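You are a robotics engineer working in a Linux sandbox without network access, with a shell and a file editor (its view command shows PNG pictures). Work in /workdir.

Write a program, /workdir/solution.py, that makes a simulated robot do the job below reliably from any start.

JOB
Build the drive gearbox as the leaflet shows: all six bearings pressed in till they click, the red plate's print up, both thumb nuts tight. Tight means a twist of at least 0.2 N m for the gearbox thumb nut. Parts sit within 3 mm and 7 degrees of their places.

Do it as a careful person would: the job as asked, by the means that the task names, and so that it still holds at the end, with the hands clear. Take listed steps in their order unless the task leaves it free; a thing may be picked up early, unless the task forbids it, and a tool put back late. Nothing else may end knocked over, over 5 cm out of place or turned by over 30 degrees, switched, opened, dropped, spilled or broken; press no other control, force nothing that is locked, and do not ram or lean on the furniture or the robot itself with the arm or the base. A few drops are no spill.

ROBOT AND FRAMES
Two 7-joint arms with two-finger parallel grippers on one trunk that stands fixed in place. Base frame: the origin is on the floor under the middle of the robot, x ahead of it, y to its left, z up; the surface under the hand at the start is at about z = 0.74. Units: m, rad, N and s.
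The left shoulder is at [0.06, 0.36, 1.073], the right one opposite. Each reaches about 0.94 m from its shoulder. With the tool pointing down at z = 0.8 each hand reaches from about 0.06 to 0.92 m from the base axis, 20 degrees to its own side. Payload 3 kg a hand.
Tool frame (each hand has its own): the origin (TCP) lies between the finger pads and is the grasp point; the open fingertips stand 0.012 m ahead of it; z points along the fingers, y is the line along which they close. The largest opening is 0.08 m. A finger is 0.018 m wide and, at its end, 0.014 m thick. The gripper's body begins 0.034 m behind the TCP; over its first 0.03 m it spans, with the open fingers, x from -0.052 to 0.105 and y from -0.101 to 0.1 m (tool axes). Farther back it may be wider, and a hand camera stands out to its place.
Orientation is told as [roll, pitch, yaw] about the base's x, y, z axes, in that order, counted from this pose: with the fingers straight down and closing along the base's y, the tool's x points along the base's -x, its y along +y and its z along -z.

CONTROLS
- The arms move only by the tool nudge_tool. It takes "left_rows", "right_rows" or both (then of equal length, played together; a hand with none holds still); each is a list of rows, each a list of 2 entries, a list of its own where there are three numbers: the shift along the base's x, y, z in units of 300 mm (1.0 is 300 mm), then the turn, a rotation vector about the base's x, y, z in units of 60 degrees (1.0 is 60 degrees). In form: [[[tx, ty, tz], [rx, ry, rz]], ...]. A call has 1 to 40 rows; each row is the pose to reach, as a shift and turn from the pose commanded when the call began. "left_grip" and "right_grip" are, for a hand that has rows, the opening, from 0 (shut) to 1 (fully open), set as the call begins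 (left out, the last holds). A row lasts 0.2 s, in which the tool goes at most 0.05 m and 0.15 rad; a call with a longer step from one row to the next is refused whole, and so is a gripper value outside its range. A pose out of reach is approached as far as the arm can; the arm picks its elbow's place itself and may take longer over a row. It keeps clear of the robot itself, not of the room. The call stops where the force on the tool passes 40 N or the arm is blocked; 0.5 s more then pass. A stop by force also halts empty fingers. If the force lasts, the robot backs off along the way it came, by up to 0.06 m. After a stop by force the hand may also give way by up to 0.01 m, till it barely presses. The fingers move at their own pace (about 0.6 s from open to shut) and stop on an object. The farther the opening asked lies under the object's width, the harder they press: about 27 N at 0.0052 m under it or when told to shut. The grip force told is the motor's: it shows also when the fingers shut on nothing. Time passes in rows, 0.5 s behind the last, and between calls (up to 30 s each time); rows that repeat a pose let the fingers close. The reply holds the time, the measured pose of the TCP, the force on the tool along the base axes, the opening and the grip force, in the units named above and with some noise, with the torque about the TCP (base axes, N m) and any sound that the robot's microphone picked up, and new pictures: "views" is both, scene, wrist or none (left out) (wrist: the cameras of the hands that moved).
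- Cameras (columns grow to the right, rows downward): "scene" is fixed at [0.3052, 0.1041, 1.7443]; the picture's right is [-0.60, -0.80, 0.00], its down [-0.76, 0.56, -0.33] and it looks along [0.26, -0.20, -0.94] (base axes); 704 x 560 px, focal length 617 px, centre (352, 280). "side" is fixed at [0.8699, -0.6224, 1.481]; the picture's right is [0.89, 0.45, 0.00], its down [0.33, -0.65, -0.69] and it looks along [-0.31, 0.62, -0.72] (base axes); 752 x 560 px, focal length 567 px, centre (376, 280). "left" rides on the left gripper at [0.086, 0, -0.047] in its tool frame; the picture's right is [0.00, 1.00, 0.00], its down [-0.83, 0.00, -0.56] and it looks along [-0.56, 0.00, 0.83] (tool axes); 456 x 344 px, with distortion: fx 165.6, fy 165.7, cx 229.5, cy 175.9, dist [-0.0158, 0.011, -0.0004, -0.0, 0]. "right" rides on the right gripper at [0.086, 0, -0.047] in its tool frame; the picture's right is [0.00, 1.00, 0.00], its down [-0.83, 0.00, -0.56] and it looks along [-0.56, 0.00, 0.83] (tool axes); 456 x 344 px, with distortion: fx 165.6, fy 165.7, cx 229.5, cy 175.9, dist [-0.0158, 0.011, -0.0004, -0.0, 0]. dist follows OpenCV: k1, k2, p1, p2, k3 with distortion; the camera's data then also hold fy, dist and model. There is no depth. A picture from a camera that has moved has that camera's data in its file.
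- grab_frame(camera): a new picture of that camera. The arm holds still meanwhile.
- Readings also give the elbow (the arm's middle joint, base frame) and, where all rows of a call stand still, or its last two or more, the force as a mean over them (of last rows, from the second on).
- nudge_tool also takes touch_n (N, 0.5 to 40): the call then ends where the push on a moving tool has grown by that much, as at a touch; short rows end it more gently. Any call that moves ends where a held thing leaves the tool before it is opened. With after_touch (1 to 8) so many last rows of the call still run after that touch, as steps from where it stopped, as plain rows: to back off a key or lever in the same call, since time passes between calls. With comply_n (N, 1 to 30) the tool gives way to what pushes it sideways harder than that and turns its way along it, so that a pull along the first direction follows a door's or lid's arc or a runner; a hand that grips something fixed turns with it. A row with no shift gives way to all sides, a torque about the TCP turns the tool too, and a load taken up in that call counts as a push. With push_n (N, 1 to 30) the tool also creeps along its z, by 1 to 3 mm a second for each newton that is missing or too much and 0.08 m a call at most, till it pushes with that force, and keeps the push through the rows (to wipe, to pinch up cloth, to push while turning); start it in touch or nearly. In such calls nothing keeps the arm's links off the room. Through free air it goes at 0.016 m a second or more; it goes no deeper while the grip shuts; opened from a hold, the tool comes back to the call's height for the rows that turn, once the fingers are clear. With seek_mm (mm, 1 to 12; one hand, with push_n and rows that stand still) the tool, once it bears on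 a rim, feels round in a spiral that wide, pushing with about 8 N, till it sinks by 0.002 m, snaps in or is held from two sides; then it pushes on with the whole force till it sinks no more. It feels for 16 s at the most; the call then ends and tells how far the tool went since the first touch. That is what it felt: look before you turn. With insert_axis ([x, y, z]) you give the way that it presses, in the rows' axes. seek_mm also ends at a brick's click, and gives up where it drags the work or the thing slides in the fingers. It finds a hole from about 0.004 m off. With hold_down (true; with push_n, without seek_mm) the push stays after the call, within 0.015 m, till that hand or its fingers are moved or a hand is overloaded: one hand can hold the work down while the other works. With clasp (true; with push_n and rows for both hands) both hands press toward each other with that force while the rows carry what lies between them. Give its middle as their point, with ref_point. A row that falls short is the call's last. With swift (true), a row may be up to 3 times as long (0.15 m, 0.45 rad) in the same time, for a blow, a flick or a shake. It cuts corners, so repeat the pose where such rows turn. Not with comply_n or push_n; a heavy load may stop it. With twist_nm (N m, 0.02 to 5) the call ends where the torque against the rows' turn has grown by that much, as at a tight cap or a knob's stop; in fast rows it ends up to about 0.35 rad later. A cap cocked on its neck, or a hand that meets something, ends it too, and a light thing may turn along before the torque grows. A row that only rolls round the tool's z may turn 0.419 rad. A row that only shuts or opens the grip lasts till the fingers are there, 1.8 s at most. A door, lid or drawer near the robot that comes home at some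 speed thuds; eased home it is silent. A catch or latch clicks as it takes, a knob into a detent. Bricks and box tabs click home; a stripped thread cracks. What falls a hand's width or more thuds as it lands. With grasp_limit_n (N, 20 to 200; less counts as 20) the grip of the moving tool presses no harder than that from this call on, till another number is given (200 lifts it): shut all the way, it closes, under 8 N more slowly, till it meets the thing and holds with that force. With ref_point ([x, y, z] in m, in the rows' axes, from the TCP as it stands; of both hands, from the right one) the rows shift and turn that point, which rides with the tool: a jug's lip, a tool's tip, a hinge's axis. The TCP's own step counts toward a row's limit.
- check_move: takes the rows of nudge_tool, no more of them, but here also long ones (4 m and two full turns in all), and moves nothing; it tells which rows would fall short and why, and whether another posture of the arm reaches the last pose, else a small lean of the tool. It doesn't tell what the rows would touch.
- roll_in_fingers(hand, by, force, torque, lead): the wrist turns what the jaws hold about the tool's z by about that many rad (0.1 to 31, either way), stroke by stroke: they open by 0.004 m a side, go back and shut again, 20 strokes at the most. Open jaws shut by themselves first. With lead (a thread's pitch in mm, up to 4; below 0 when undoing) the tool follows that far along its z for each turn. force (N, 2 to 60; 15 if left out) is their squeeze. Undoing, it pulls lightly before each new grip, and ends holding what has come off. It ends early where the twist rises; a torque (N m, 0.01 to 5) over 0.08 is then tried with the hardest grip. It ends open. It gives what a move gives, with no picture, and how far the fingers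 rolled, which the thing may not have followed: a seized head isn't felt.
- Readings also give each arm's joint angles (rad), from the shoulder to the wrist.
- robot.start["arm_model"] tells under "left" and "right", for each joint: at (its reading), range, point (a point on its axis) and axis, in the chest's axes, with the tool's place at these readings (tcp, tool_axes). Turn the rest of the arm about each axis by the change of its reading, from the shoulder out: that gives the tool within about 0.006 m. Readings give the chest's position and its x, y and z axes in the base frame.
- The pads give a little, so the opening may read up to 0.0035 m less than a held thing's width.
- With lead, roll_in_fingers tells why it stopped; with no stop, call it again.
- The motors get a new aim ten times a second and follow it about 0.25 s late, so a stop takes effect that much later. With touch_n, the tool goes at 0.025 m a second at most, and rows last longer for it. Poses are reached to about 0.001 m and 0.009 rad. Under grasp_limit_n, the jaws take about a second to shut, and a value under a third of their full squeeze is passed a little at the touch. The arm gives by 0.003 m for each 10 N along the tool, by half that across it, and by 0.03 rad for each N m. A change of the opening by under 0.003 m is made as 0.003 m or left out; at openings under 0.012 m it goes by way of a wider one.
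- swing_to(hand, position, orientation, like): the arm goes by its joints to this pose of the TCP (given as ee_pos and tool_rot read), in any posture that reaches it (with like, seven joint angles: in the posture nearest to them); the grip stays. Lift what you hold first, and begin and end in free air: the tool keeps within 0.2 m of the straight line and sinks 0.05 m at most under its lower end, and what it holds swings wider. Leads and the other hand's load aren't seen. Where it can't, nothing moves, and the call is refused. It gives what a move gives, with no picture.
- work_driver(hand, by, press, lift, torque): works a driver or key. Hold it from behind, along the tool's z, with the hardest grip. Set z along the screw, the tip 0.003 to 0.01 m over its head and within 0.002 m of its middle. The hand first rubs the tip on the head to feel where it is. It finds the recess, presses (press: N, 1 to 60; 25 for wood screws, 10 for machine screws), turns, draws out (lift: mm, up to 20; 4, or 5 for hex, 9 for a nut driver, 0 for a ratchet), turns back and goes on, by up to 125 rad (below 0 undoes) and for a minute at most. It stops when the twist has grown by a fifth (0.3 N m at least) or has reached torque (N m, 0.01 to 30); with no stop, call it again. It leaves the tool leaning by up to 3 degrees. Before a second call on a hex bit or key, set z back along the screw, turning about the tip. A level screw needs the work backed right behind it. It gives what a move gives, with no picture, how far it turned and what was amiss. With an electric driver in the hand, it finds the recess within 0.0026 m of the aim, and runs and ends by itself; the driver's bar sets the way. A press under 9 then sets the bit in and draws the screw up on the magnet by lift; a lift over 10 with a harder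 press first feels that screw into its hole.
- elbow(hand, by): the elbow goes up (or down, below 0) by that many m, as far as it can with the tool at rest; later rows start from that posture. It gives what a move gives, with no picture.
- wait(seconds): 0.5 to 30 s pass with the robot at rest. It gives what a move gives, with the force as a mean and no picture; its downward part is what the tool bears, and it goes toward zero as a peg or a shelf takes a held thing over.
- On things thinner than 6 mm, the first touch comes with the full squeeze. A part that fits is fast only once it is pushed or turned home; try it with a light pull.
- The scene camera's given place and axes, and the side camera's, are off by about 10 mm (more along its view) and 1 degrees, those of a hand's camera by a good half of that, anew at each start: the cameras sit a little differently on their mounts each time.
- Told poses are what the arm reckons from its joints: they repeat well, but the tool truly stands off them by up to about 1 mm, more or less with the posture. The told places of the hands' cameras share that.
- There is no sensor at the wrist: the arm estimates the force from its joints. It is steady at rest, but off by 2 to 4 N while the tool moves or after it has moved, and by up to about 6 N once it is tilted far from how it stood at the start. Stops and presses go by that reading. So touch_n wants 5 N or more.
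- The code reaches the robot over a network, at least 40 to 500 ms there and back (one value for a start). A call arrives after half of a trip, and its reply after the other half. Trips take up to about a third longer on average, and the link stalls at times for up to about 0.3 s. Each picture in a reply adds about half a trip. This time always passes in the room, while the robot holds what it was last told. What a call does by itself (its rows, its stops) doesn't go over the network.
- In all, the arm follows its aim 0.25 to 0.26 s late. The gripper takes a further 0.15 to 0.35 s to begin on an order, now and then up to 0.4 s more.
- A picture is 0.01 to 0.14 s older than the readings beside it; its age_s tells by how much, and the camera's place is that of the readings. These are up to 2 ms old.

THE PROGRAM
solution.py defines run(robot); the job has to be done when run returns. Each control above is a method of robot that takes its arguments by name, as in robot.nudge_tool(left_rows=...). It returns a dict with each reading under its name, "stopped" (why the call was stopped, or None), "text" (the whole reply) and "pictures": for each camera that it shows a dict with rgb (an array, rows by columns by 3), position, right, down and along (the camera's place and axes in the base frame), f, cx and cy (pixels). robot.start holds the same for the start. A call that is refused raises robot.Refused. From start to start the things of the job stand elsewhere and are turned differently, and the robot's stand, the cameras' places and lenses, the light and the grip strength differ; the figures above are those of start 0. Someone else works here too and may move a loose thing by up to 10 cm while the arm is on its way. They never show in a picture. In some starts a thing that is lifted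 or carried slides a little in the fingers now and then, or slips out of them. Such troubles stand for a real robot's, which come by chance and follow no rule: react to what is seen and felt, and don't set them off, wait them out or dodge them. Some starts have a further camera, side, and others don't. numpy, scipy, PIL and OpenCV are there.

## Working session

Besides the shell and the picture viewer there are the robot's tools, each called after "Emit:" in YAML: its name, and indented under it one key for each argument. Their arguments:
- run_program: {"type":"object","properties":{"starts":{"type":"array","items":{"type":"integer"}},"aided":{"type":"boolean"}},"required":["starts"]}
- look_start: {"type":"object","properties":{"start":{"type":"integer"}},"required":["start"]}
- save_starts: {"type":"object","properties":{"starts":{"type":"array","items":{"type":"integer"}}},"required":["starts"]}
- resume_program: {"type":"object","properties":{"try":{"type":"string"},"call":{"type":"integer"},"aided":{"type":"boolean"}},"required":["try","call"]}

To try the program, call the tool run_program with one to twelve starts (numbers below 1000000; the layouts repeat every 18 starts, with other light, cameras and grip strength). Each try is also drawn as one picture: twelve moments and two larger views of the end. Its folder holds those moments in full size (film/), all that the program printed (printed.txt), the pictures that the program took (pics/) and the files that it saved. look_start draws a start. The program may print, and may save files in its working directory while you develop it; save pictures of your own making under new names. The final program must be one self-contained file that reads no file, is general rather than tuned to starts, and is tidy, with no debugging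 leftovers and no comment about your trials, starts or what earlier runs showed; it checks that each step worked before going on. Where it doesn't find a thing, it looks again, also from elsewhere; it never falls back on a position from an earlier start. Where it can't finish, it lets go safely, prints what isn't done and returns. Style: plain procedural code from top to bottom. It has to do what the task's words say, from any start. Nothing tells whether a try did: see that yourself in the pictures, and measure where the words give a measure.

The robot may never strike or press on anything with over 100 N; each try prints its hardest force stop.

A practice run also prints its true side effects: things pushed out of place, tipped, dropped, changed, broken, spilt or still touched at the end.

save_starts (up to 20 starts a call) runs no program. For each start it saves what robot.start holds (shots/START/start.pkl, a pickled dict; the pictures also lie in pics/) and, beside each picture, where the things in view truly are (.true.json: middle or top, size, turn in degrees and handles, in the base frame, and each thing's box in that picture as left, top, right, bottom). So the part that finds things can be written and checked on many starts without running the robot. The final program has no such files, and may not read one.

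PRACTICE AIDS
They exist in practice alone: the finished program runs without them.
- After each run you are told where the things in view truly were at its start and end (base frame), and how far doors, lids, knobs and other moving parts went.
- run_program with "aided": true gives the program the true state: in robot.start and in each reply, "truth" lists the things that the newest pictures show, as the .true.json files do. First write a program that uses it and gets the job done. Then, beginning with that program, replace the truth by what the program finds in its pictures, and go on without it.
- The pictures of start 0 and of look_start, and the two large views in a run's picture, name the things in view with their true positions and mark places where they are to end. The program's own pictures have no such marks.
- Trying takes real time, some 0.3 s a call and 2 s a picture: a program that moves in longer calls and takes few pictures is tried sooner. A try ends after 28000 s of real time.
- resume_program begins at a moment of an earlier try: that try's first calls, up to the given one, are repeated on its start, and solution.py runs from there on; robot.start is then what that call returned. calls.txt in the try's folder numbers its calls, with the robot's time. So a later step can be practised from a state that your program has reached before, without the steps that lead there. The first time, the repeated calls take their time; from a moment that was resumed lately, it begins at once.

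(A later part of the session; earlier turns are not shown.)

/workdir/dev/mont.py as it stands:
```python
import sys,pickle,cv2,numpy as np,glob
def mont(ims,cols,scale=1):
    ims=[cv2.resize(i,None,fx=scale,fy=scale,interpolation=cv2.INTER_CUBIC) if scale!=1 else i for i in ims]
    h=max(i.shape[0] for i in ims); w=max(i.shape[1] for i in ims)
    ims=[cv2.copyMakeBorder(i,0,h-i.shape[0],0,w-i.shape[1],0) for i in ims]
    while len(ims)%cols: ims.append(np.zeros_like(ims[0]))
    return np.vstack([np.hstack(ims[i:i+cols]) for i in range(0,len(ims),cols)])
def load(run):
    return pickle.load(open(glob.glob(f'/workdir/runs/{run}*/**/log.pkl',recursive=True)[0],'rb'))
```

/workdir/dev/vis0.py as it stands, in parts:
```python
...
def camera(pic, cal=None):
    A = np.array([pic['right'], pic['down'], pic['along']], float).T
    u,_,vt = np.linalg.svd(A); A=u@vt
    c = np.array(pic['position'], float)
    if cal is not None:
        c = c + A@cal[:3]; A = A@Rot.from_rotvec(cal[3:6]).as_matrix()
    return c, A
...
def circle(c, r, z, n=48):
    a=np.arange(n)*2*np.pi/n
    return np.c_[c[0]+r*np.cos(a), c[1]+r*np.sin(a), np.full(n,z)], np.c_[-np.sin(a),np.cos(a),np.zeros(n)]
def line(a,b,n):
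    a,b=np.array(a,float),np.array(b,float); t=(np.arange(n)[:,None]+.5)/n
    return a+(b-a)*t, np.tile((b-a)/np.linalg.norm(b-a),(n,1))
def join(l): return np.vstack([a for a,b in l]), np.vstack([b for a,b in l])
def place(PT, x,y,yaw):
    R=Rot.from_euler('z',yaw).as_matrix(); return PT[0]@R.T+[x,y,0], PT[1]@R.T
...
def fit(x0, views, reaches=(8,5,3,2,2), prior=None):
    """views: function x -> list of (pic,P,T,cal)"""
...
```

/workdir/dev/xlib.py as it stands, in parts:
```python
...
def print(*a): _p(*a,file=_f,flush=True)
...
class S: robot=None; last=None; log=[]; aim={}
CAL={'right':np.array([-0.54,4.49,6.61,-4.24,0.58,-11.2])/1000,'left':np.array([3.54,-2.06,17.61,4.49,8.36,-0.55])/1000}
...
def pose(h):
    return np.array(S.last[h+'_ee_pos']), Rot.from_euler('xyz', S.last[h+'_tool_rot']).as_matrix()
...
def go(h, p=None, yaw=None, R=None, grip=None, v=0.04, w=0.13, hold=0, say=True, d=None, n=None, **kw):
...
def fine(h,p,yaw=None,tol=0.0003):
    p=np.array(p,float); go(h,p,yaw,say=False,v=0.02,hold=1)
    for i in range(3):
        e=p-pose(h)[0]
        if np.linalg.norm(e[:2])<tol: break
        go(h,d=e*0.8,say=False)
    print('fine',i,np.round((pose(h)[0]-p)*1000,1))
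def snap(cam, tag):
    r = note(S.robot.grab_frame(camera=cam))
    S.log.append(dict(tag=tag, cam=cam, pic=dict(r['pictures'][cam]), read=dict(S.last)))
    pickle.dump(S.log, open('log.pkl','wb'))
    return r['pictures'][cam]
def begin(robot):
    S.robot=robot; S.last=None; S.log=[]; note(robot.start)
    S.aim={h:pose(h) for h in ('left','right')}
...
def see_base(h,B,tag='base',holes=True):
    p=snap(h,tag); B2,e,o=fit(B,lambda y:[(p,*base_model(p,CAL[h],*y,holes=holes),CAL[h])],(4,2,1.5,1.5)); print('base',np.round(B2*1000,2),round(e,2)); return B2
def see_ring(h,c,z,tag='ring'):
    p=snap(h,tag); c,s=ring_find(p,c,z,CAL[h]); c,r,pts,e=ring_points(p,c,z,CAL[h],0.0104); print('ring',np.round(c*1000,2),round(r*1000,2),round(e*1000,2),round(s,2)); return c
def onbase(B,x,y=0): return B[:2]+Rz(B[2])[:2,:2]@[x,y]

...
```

View /workdir/v/a.png

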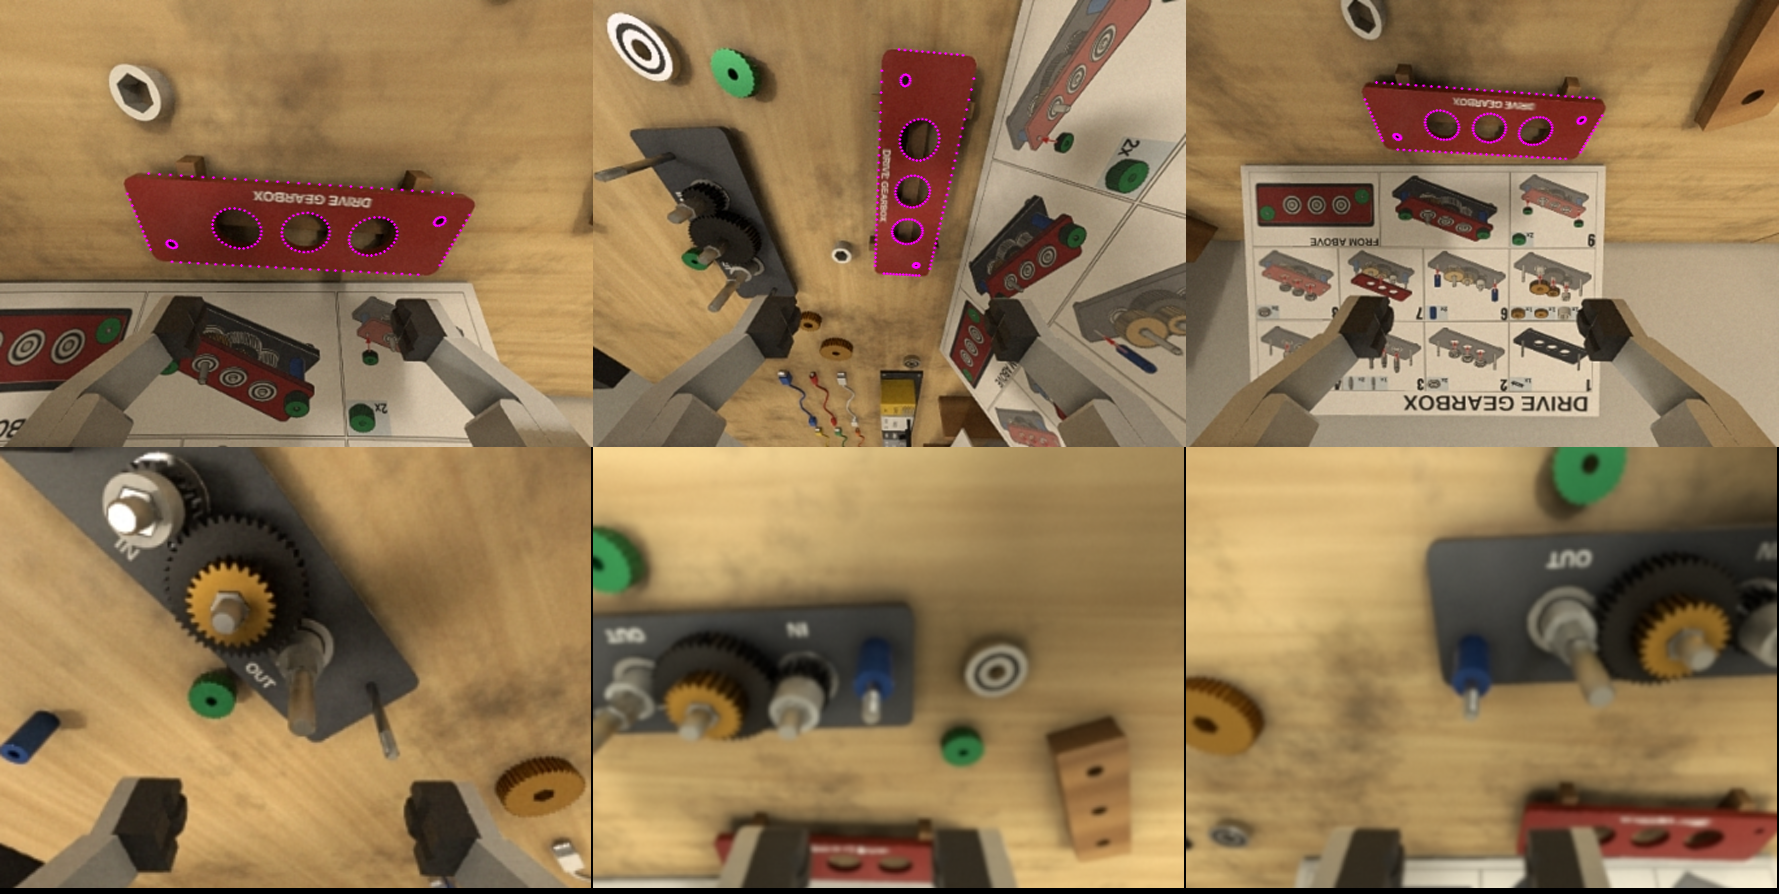

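```bash
cd /workdir
cat >> dev/xlib.py <<'EOF'
def plate_model(p,cal,x,y,yaw,z):
    L2,W2,r,d,ox,th=0.09375,0.0289,0.0143,0.04054,0.0032,0.006
    c=Rot.from_euler('z',-yaw).apply(camera(p,cal)[0]-[x,y,0])
    l=[circle((k*d,0),r,z,32) for k in(-1,0,1)]+[circle((-0.0758,-0.0139),0.003,z,16),circle((0.0823,0.014),0.003,z,16)]
    for s in (-1,1):
        zz=z-th*(s*c[1]>0.028); l.append(line((ox-L2+.008,s*W2,zz),(ox+L2-.008,s*W2,zz),30))
        zz=z-th*(s*c[0]>0.093); l.append(line((ox+s*L2,-W2+.008,zz),(ox+s*L2,W2-.008,zz),12))
    return place(join(l),x,y,yaw)
def see_plate(h,B,z,tag='plate'):
    p=snap(h,tag); B2,e,o=fit(B,lambda y:[(p,*plate_model(p,CAL[h],*y,z),CAL[h])],(5,3,2,1.5,1.5)); print('plate',np.round(B2*1000,2),round(e,2)); return B2
EOF
cat > dev/e7.py <<'EOF'
def run(robot):
    begin(robot); h='right'
    go('left',[0.40,0.45,1.0],0,grip=0.08,say=False)
    B=np.array([0.5807,-0.0838,-1.528]); b=(0.6492,-0.3205); D=0.0525
    go(h,[*b,0.85],0,grip=D+0.014,say=False)
    fine(h,[*b,0.7565]); go(h,grip=0,hold=3)
    go(h,[*b,0.85],say=False); t=onbase(B,0.04055); Y=-1.53+0.5
    go(h,[*t,0.85],Y,say=False,hold=1); B=see_base(h,B,holes=False); t=onbase(B,0.04055)
    fine(h,[*t,0.812+0.0165+0.003])
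    go(h,[*t,0.802],v=0.003,say=False); r=go(h,[*t,0.7955],v=0.0015,hold=1)
    if pose(h)[0][2]>0.797:
        for i in range(4):
            Y-=np.radians(17); go(h,yaw=Y,w=np.radians(3),hold=1)
            if pose(h)[0][2]<0.797: break
    go(h,[*t,0.784],v=0.0015,hold=1)
    go(h,grip=D+0.01,hold=2,say=False); go(h,[*t,0.87],say=False); snap(h,'rel')
    P=np.array([0.7547,-0.0358,-1.634])
    c=onbase(P,0.0032,-0.009)
    go(h,[c[0]-0.01,c[1],0.87],P[2],grip=0.08,say=False); go(h,[*c,0.80],say=False,hold=1); P=see_plate(h,P,0.7597)
    c=onbase(P,0.0032,-0.009)
    go(h,[*c,0.78],P[2],v=0.005); go(h,[*c,0.766],v=0.002,hold=1)
    for i in range(6):
        r=go(h,d=[0.002,0,0],n=2,hold=1)
        if r['stopped'] or r[h+'_contact_force'][0]<-5: break
    go(h,[*c,0.766],v=0.002,hold=1); snap(h,'pre')
    go(h,grip=0,hold=3); p=pose(h)[0]; hz=0.7597-p[2]
    go(h,d=[-0.01,0,0.01],v=0.005); go(h,[c[0]-0.02,c[1],0.85],v=0.02)
    t=onbase(B,0.0032); go(h,[*t,0.85],B[2],v=0.02,hold=1); p,R=pose(h)
    H=see_plate(h,np.r_[onbase(np.r_[p[:2],B[2]],-0.0032),B[2]],p[2]+hz,'held'); B=see_base(h,B,holes=False)
    t=p[:2]+B[:2]-H[:2]
    fine(h,[*t,0.8035+0.006-hz+0.003],S.last[h+'_tool_rot'][2]+B[2]-H[2]); snap(h,'over')
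    go(h,d=[0,0,-0.007],v=0.001,hold=1);go(h,d=[0,0,-0.004],v=0.001,hold=1); go(h,[*t,0.7885-hz],v=0.002,hold=1); snap(h,'in')
    go(h,grip=0.075,hold=2); go(h,[*t,0.87],say=False); snap(h,'rel')
    for h,k,b in (('right',2,(0.7745,-0.3635)),('left',0,(0.446,0.149)),('left',1,(0.578,0.0544))):
        if k==0: go('right',[0.40,-0.45,1.0],0,grip=0.08,say=False)
        go(h,[*b,0.87],0,grip=0.045,say=False); go(h,[*b,0.80],say=False)
        c=see_ring(h,b,0.7485)
        fine(h,[*c,0.757]); p=pose(h)[0]; off=c-p[:2]; hz=0.7485-p[2]
        go(h,grip=0,hold=3)
        go(h,[*c,0.86],say=False); t=onbase(B,(k-1)*0.04055)
        go(h,[*t,0.86],B[2] if h=='right' else B[2],say=False,hold=1)
        B=see_plate(h,B,0.7895); t=onbase(B,(k-1)*0.04055)
        fine(h,[*t,(0.812 if k==2 else 0.794)+0.009-hz+0.003]); snap(h,'over')
        go(h,d=[0,0,-0.006],v=0.001,hold=1)
        if k==2: go(h,[*t,0.808],v=0.002,hold=1)
        go(h,[*t,0.803],v=0.001,hold=1);go(h,[*t,0.801],v=0.001,hold=1)
        go(h,grip=0.042,hold=2,say=False); go(h,d=[0,0,0.012],say=False); snap(h,'rel')
        go(h,grip=0.014,hold=3,say=False); go(h,[*t,0.806])
        for i in range(6): 
            r=go(h,d=[0,0,-0.0025],n=2,hold=2)
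            if r['stopped'] or 'heard' in r['text'] or r[h+'_contact_force'][2]>30: break
        go(h,[*t,0.87],say=False); snap(h,'rel')
EOF
cat dev/vis0.py dev/xlib.py dev/e7.py > solution.py
```

```text
(no output)
```

Emit:
resume_program:
  try: "008_start3"
  call: 476

```text
start 3: the program ran to its end; ended at 794 s after 145 calls; force stops 5, the hardest at 49 N; side effects: none; picture: runs/009_start3/film.png
truly, at the start (base frame, m): gearbox base middle [0.59, -0.085, 0.771], turned -90.0 degrees; front plate middle [0.755, -0.04, 0.757], turned -94.0 degrees; short gear shaft middle [0.59, 0.122, 0.764], turned -134.0 degrees; short gear shaft middle [0.672, -0.05, 0.764], turned 160.0 degrees; long gear shaft middle [0.73, 0.162, 0.78], turned -66.0 degrees; small black gear middle [0.721, -0.295, 0.746], turned -5.0 degrees; large black gear middle [0.531, -0.295, 0.746], turned -68.0 degrees; small bronze gear middle [0.621, -0.245, 0.746], turned 12.0 degrees; large bronze gear middle [0.649, -0.324, 0.746], turned 134.0 degrees; white spacer middle [0.673, -0.241, 0.747], turned -142.0 degrees; white spacer middle [0.686, -0.113, 0.747], turned 61.0 degrees; blue standoff middle [0.418, -0.078, 0.755], turned 73.0 degrees; blue standoff middle [0.515, 0.193, 0.755], turned 18.0 degrees; gearbox bearing middle [0.461, 0.066, 0.745], turned -145.0 degrees; gearbox bearing middle [0.462, -0.13, 0.745], turned -44.0 degrees; gearbox bearing middle [0.446, 0.149, 0.745], turned 152.0 degrees
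truly, at the end (base frame, m): gearbox base middle [0.58, -0.089, 0.771], turned -89.0 degrees; front plate middle [0.755, -0.04, 0.757], turned -94.0 degrees; short gear shaft middle [0.58, -0.046, 0.77], turned -167.0 degrees; short gear shaft middle [0.58, -0.087, 0.77], turned 142.0 degrees; long gear shaft middle [0.581, -0.127, 0.779], turned -129.0 degrees; small black gear middle [0.58, -0.046, 0.763], turned -107.0 degrees; large black gear middle [0.58, -0.087, 0.763], turned -158.0 degrees; small bronze gear middle [0.58, -0.087, 0.775], turned -99.0 degrees; large bronze gear middle [0.581, -0.127, 0.776], turned -6.0 degrees; white spacer middle [0.581, -0.127, 0.763], turned 167.0 degrees; white spacer middle [0.58, -0.046, 0.776], turned -47.0 degrees; blue standoff middle [0.596, -0.169, 0.769], turned 87.0 degrees; blue standoff middle [0.565, -0.012, 0.769], turned 18.0 degrees; gearbox bearing middle [0.581, -0.127, 0.752], turned -51.0 degrees; gearbox bearing middle [0.58, -0.046, 0.787], turned 61.0 degrees; gearbox bearing middle [0.58, 0.054, 0.745], turned -93.0 degrees
```

```bash
cd /workdir; cut -c1-170 runs/009*/out.txt | sed 's/ g=[0-9.]*//; s/ Tz=[^ ]*//; s/ yaw=[^ ]*//'; tail -1 runs/009*/calls.txt; python3 -c "
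import sys; sys.path.insert(0,'dev')
from mont import *
L=load('009'); 
cv2.imwrite('v/a.png',mont([l['pic']['rgb'][30:324,100:360,::-1] for l in L if l['tag'] in('held','over','in','rel','pre')],7,1))
"
```

```text
fine 0 [-0.2 -0.1 -0.5]
r [ 649.2 -320.5  756.5]  -> p=[ 649.  -320.5  756.3] F=[0.1, 2.2, -0.7] w=0.0 
base [  579.04   -86.13 -1553.49] 0.09
fine 0 [-0.1 -0.   0.1]
r [ 579.7 -126.7  802. ]  -> p=[ 583.9 -125.6  824.1] F=[0.0, 1.1, -0.5] w=0.6 ['stopped in row 10 (right hand): the force on the tool passed its
r [ 579.7 -126.7  795.5]  -> p=[ 585.7 -125.6  824.2] F=[1.2, 0.8, 4.0] w=0.0 ['stopped in row 13 (right hand): the force on the tool passed its l
r [ 585.7 -125.6  824.2]  -> p=[ 584.7 -127.1  827.2] F=[-2.3, 2.3, -0.2] w=0.0 ['right hand out of reach, approached as far as the arm can: row 
r [ 585.7 -125.6  824.2]  -> p=[ 585.2 -129.3  828.7] F=[-1.1, 2.6, -0.1] w=0.0 ['right hand out of reach, approached as far as the arm can: row 
r [ 585.7 -125.6  824.2]  -> p=[ 585.6 -131.6  829.6] F=[-1.6, 2.0, 1.2] w=0.0 ['right hand out of reach, approached as far as the arm can: row 2
r [ 585.7 -125.6  824.2]  -> p=[ 585.4 -133.2  830.8] F=[-0.3, 3.0, 0.2] w=0.0 ['right hand out of reach, approached as far as the arm can: row 2 
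r [ 579.7 -126.7  784. ]  -> p=[ 585.3 -134.4  823.9] F=[-2.7, 0.1, 17.0] w=0.1 ['right hand out of reach, approached as far as the arm can: row 
plate [  754.3    -36.24 -1634.5 ] 0.19
r [745.1 -38.9 780. ]  -> p=[739.1 -51.9 857.6] F=[-0.3, 0.8, -1.2] w=80.0 
r [745.1 -38.9 766. ]  -> p=[738.9 -52.  843.8] F=[-0.1, 1.9, -1.8] w=80.0 
r [747.1 -38.9 766. ]  -> p=[741.4 -53.8 843.5] F=[-0.4, 3.1, -1.7] w=80.0 
r [749.1 -38.9 766. ]  -> p=[741.9 -54.1 843.2] F=[0.2, 2.9, -1.1] w=80.0 
r [751.1 -38.9 766. ]  -> p=[743.9 -55.3 843.4] F=[0.4, 2.8, -0.8] w=80.0 
r [753.1 -38.9 766. ]  -> p=[745.  -56.5 843.4] F=[1.3, 2.4, -1.0] w=80.0 
r [755.1 -38.9 766. ]  -> p=[746.5 -58.3 843.2] F=[0.7, 2.9, -1.8] w=80.0 
r [757.1 -38.9 766. ]  -> p=[748.3 -59.8 843.2] F=[0.5, 1.4, -1.7] w=80.0 
r [745.1 -38.9 766. ]  -> p=[736.6 -59.6 843.3] F=[1.0, 1.3, -1.4] w=80.0 
r [745.1 -38.9 766. ]  -> p=[736.6 -59.5 843.2] F=[1.0, 1.2, -1.2] w=0.0 
r [735.1 -38.9 776. ]  -> p=[726.5 -60.2 852.8] F=[1.5, -0.4, -1.5] w=0.0 
r [725.1 -38.9 850. ]  -> p=[716.6 -60.6 927.2] F=[-2.4, 2.4, -2.4] w=0.0 
r [579.1 -89.3 850. ]  -> p=[ 570.8 -110.5  927.5] F=[-0.3, 2.4, -2.4] w=0.0 
plate [  570.4   -105.62 -1553.47] 0.38
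base [  579.41   -85.86 -1553.26] 0.18
fine 2 [-0.6 -0.8  1. ]
r [588.4 -70.  812.4]  -> p=[579.3 -90.8 889.9] F=[0.3, 1.2, 0.6] w=0.0 
r [588.4 -70.  808.4]  -> p=[579.5 -90.9 886. ] F=[1.6, 2.4, 0.7] w=0.0 
r [579.8 -90.7 872. ]  -> p=[ 571.  -112.   949.4] F=[0.6, 1.9, -1.9] w=0.0 
r [579.8 -90.7 872. ]  -> p=[ 571.  -112.   949.5] F=[0.8, 2.1, -2.0] w=75.5 
ring [ 774.23 -363.17] 10.39 0.08 0.84
fine 2 [-0.3  0.3  1. ]
r [ 782.9 -341.9  680.7]  -> p=[ 774.  -363.1  758.2] F=[0.3, -1.1, 0.6] w=30.2 
plate [  576.87   -87.13 -1587.23] 0.53
fine 2 [ 0.1 -0.   3.3]
r [ 584.8 -107.3  753. ]  -> p=[ 575.9 -128.1  830.1] F=[1.6, 1.3, 0.3] w=30.2 
r [ 576.2 -127.7  808. ]  -> p=[ 568.  -148.8  885.2] F=[-0.7, 1.0, -1.4] w=30.2 
r [ 576.2 -127.7  803. ]  -> p=[ 567.4 -148.5  880.7] F=[0.2, 0.6, -0.5] w=30.2 
r [ 576.2 -127.7  801. ]  -> p=[ 567.8 -148.5  878.4] F=[-0.7, 0.4, -0.6] w=30.2 
r [ 576.2 -127.7  806. ]  -> p=[ 567.3 -148.8  883.2] F=[1.2, 1.1, -0.6] w=14.2 
r [ 576.2 -127.7  803.5]  -> p=[ 567.5 -148.9  881.3] F=[1.2, 1.0, -0.8] w=14.2 
r [ 576.2 -127.7  801. ]  -> p=[ 567.4 -149.   878.4] F=[-0.4, 1.5, -0.3] w=14.2 
r [ 576.2 -127.7  798.5]  -> p=[ 567.4 -149.   876.4] F=[-0.7, 1.5, -0.8] w=14.2 
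r [ 576.2 -127.7  796. ]  -> p=[ 567.4 -148.9  873.3] F=[-0.1, 1.3, -0.6] w=14.2 
r [ 576.2 -127.7  793.5]  -> p=[ 567.5 -149.   871.1] F=[-0.2, 1.9, -0.6] w=14.2 
r [ 576.2 -127.7  791. ]  -> p=[ 567.5 -149.   868.4] F=[-0.1, 1.1, -1.5] w=14.2 
ring [446.89 149.45] 10.38 0.04 0.84
fine 2 [ 0.4  0.1 -0.2]
l [447.5 150.1 756.4]  -> p=[447.3 149.5 756.8] F=[-0.1, 0.9, 2.1] w=30.2 
plate [  578.78   -90.48 -1556.02] 0.48
fine 2 [ 0.  -0.3  0. ]
l [578.2 -49.9 808. ]  -> p=[578.4 -50.2 810.4] F=[-1.6, 1.7, 6.6] w=30.2 
l [578.2 -49.9 803. ]  -> p=[578.5 -51.  809.4] F=[-0.5, 2.4, 11.8] w=30.2 
l [578.2 -49.9 801. ]  -> p=[578.8 -50.5 804.4] F=[1.2, 0.9, 4.9] w=30.2 
l [578.2 -49.9 806. ]  -> p=[577.6 -50.  806.8] F=[-1.0, -0.6, 0.2] w=14.0 
l [578.2 -49.9 803.5]  -> p=[578.  -49.8 804.3] F=[-0.8, 0.5, -0.6] w=14.0 
l [578.2 -49.9 801. ]  -> p=[578.1 -50.  804.1] F=[-1.8, 0.8, 5.4] w=14.0 
l [578.2 -49.9 798.5]  -> p=[578.5 -50.6 803.8] F=[-3.6, 2.4, 11.2] w=14.0 
l [578.2 -49.9 796. ]  -> p=[578.3 -50.6 803.8] F=[-3.5, 3.3, 14.9] w=14.0 
l [578.2 -49.9 793.5]  -> p=[578.5 -50.7 803.8] F=[-5.6, 4.7, 19.9] w=14.0 
l [578.2 -49.9 791. ]  -> p=[578.5 -50.7 803.8] F=[-6.4, 5.3, 23.7] w=14.0 
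ring [579.64  54.14] 10.32 0.04 0.81
l [579.6  54.1 757. ]  -> p=[579.1  53.6 767.7] F=[-2.1, 1.0, 3.7] w=45.1 ['stopped in row 4 (left hand): the force on the tool passed its limit 
fine 2 [ 1.  -3.2  7. ]
l [578.5  57.5 745.1]  -> p=[580.6  50.7 763.6] F=[-7.8, -3.1, 35.5] w=0.0 
plate [  578.4    -88.94 -1556.01] 0.38
fine 2 [ 0.7 -0.2  0.2]
l [578.6 -89.2 815.7]  -> p=[578.4 -89.1 816.1] F=[-1.2, 2.4, 1.0] w=0.0 
l [578.4 -88.9 803. ]  -> p=[578.6 -89.3 806. ] F=[-0.6, 0.8, 7.9] w=0.0 
l [578.4 -88.9 801. ]  -> p=[578.7 -89.2 806. ] F=[-2.4, 1.1, 10.8] w=0.0 
l [578.4 -88.9 806. ]  -> p=[578.5 -89.  806. ] F=[1.0, 1.1, 1.8] w=13.9 
l [578.4 -88.9 803.5]  -> p=[578.5 -88.8 803.7] F=[0.3, 2.6, 2.3] w=13.9 
l [578.4 -88.9 801. ]  -> p=[578.7 -88.9 801.2] F=[0.3, 1.1, 1.5] w=13.9 
l [578.4 -88.9 798.5]  -> p=[578.6 -89.  798.7] F=[0.7, 0.5, 0.6] w=13.9 
l [578.4 -88.9 796. ]  -> p=[578.5 -88.5 796.1] F=[-0.1, 0.2, -0.2] w=13.9 
l [578.4 -88.9 793.5]  -> p=[578.5 -88.5 794.9] F=[-0.2, 1.2, 3.5] w=13.9 
l [578.4 -88.9 791. ]  -> p=[578.8 -88.8 794.7] F=[-0.3, 2.4, 8.6] w=13.9 
621 794.3 s grab_frame
```

View /workdir/v/a.png

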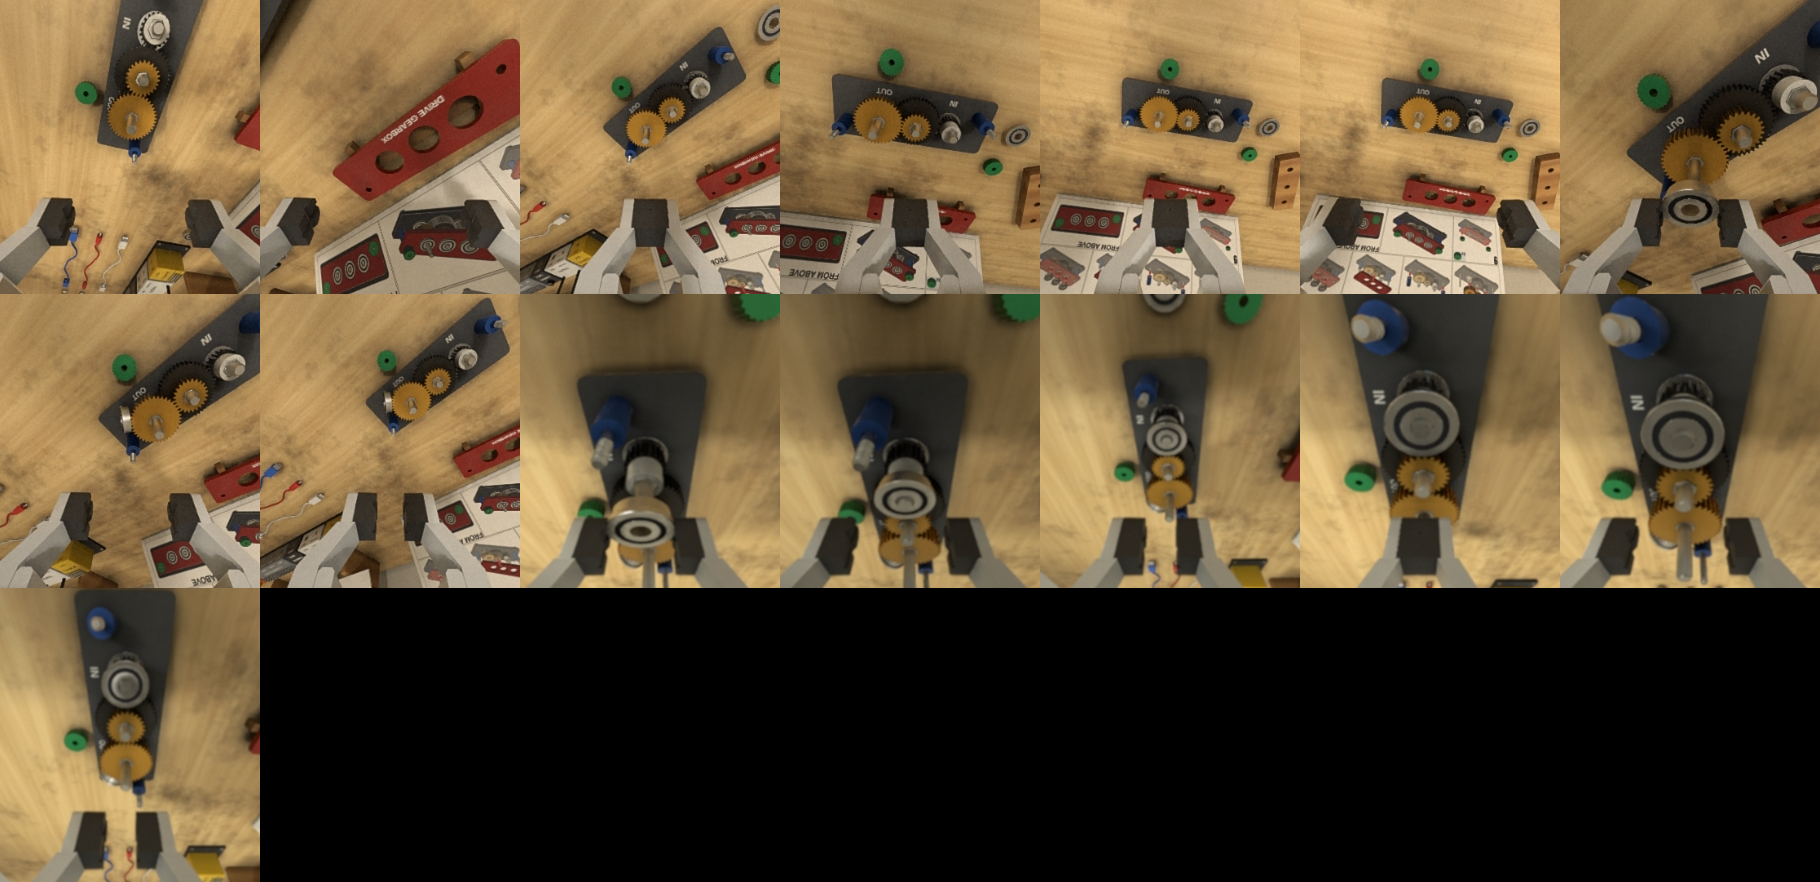

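```bash
cd /workdir; ls; ls dev runs; wc -l dev/*.py
```

```text
dev
pics
runs
shots
solution.py
start0
v
dev:
c1.py
c2.py
c3.py
c4.py
c5.py
c6.py
c7.py
cal3l.npy
cal3r.npy
e1.py
e2.py
e3.py
e4.py
e5.py
e6.py
e7.py
mont.py
vis0.py
xlib.py

runs:
002_start3
003_start3
004_start3
005_start3
006_start3
007_start3
008_start3
009_start3
   18 dev/c1.py
   13 dev/c2.py
   22 dev/c3.py
   19 dev/c4.py
   17 dev/c5.py
   27 dev/c6.py
   25 dev/c7.py
   19 dev/e1.py
   22 dev/e2.py
   23 dev/e3.py
   22 dev/e4.py
   28 dev/e5.py
   34 dev/e6.py
   52 dev/e7.py
    9 dev/mont.py
   94 dev/vis0.py
   83 dev/xlib.py
  527 total
```

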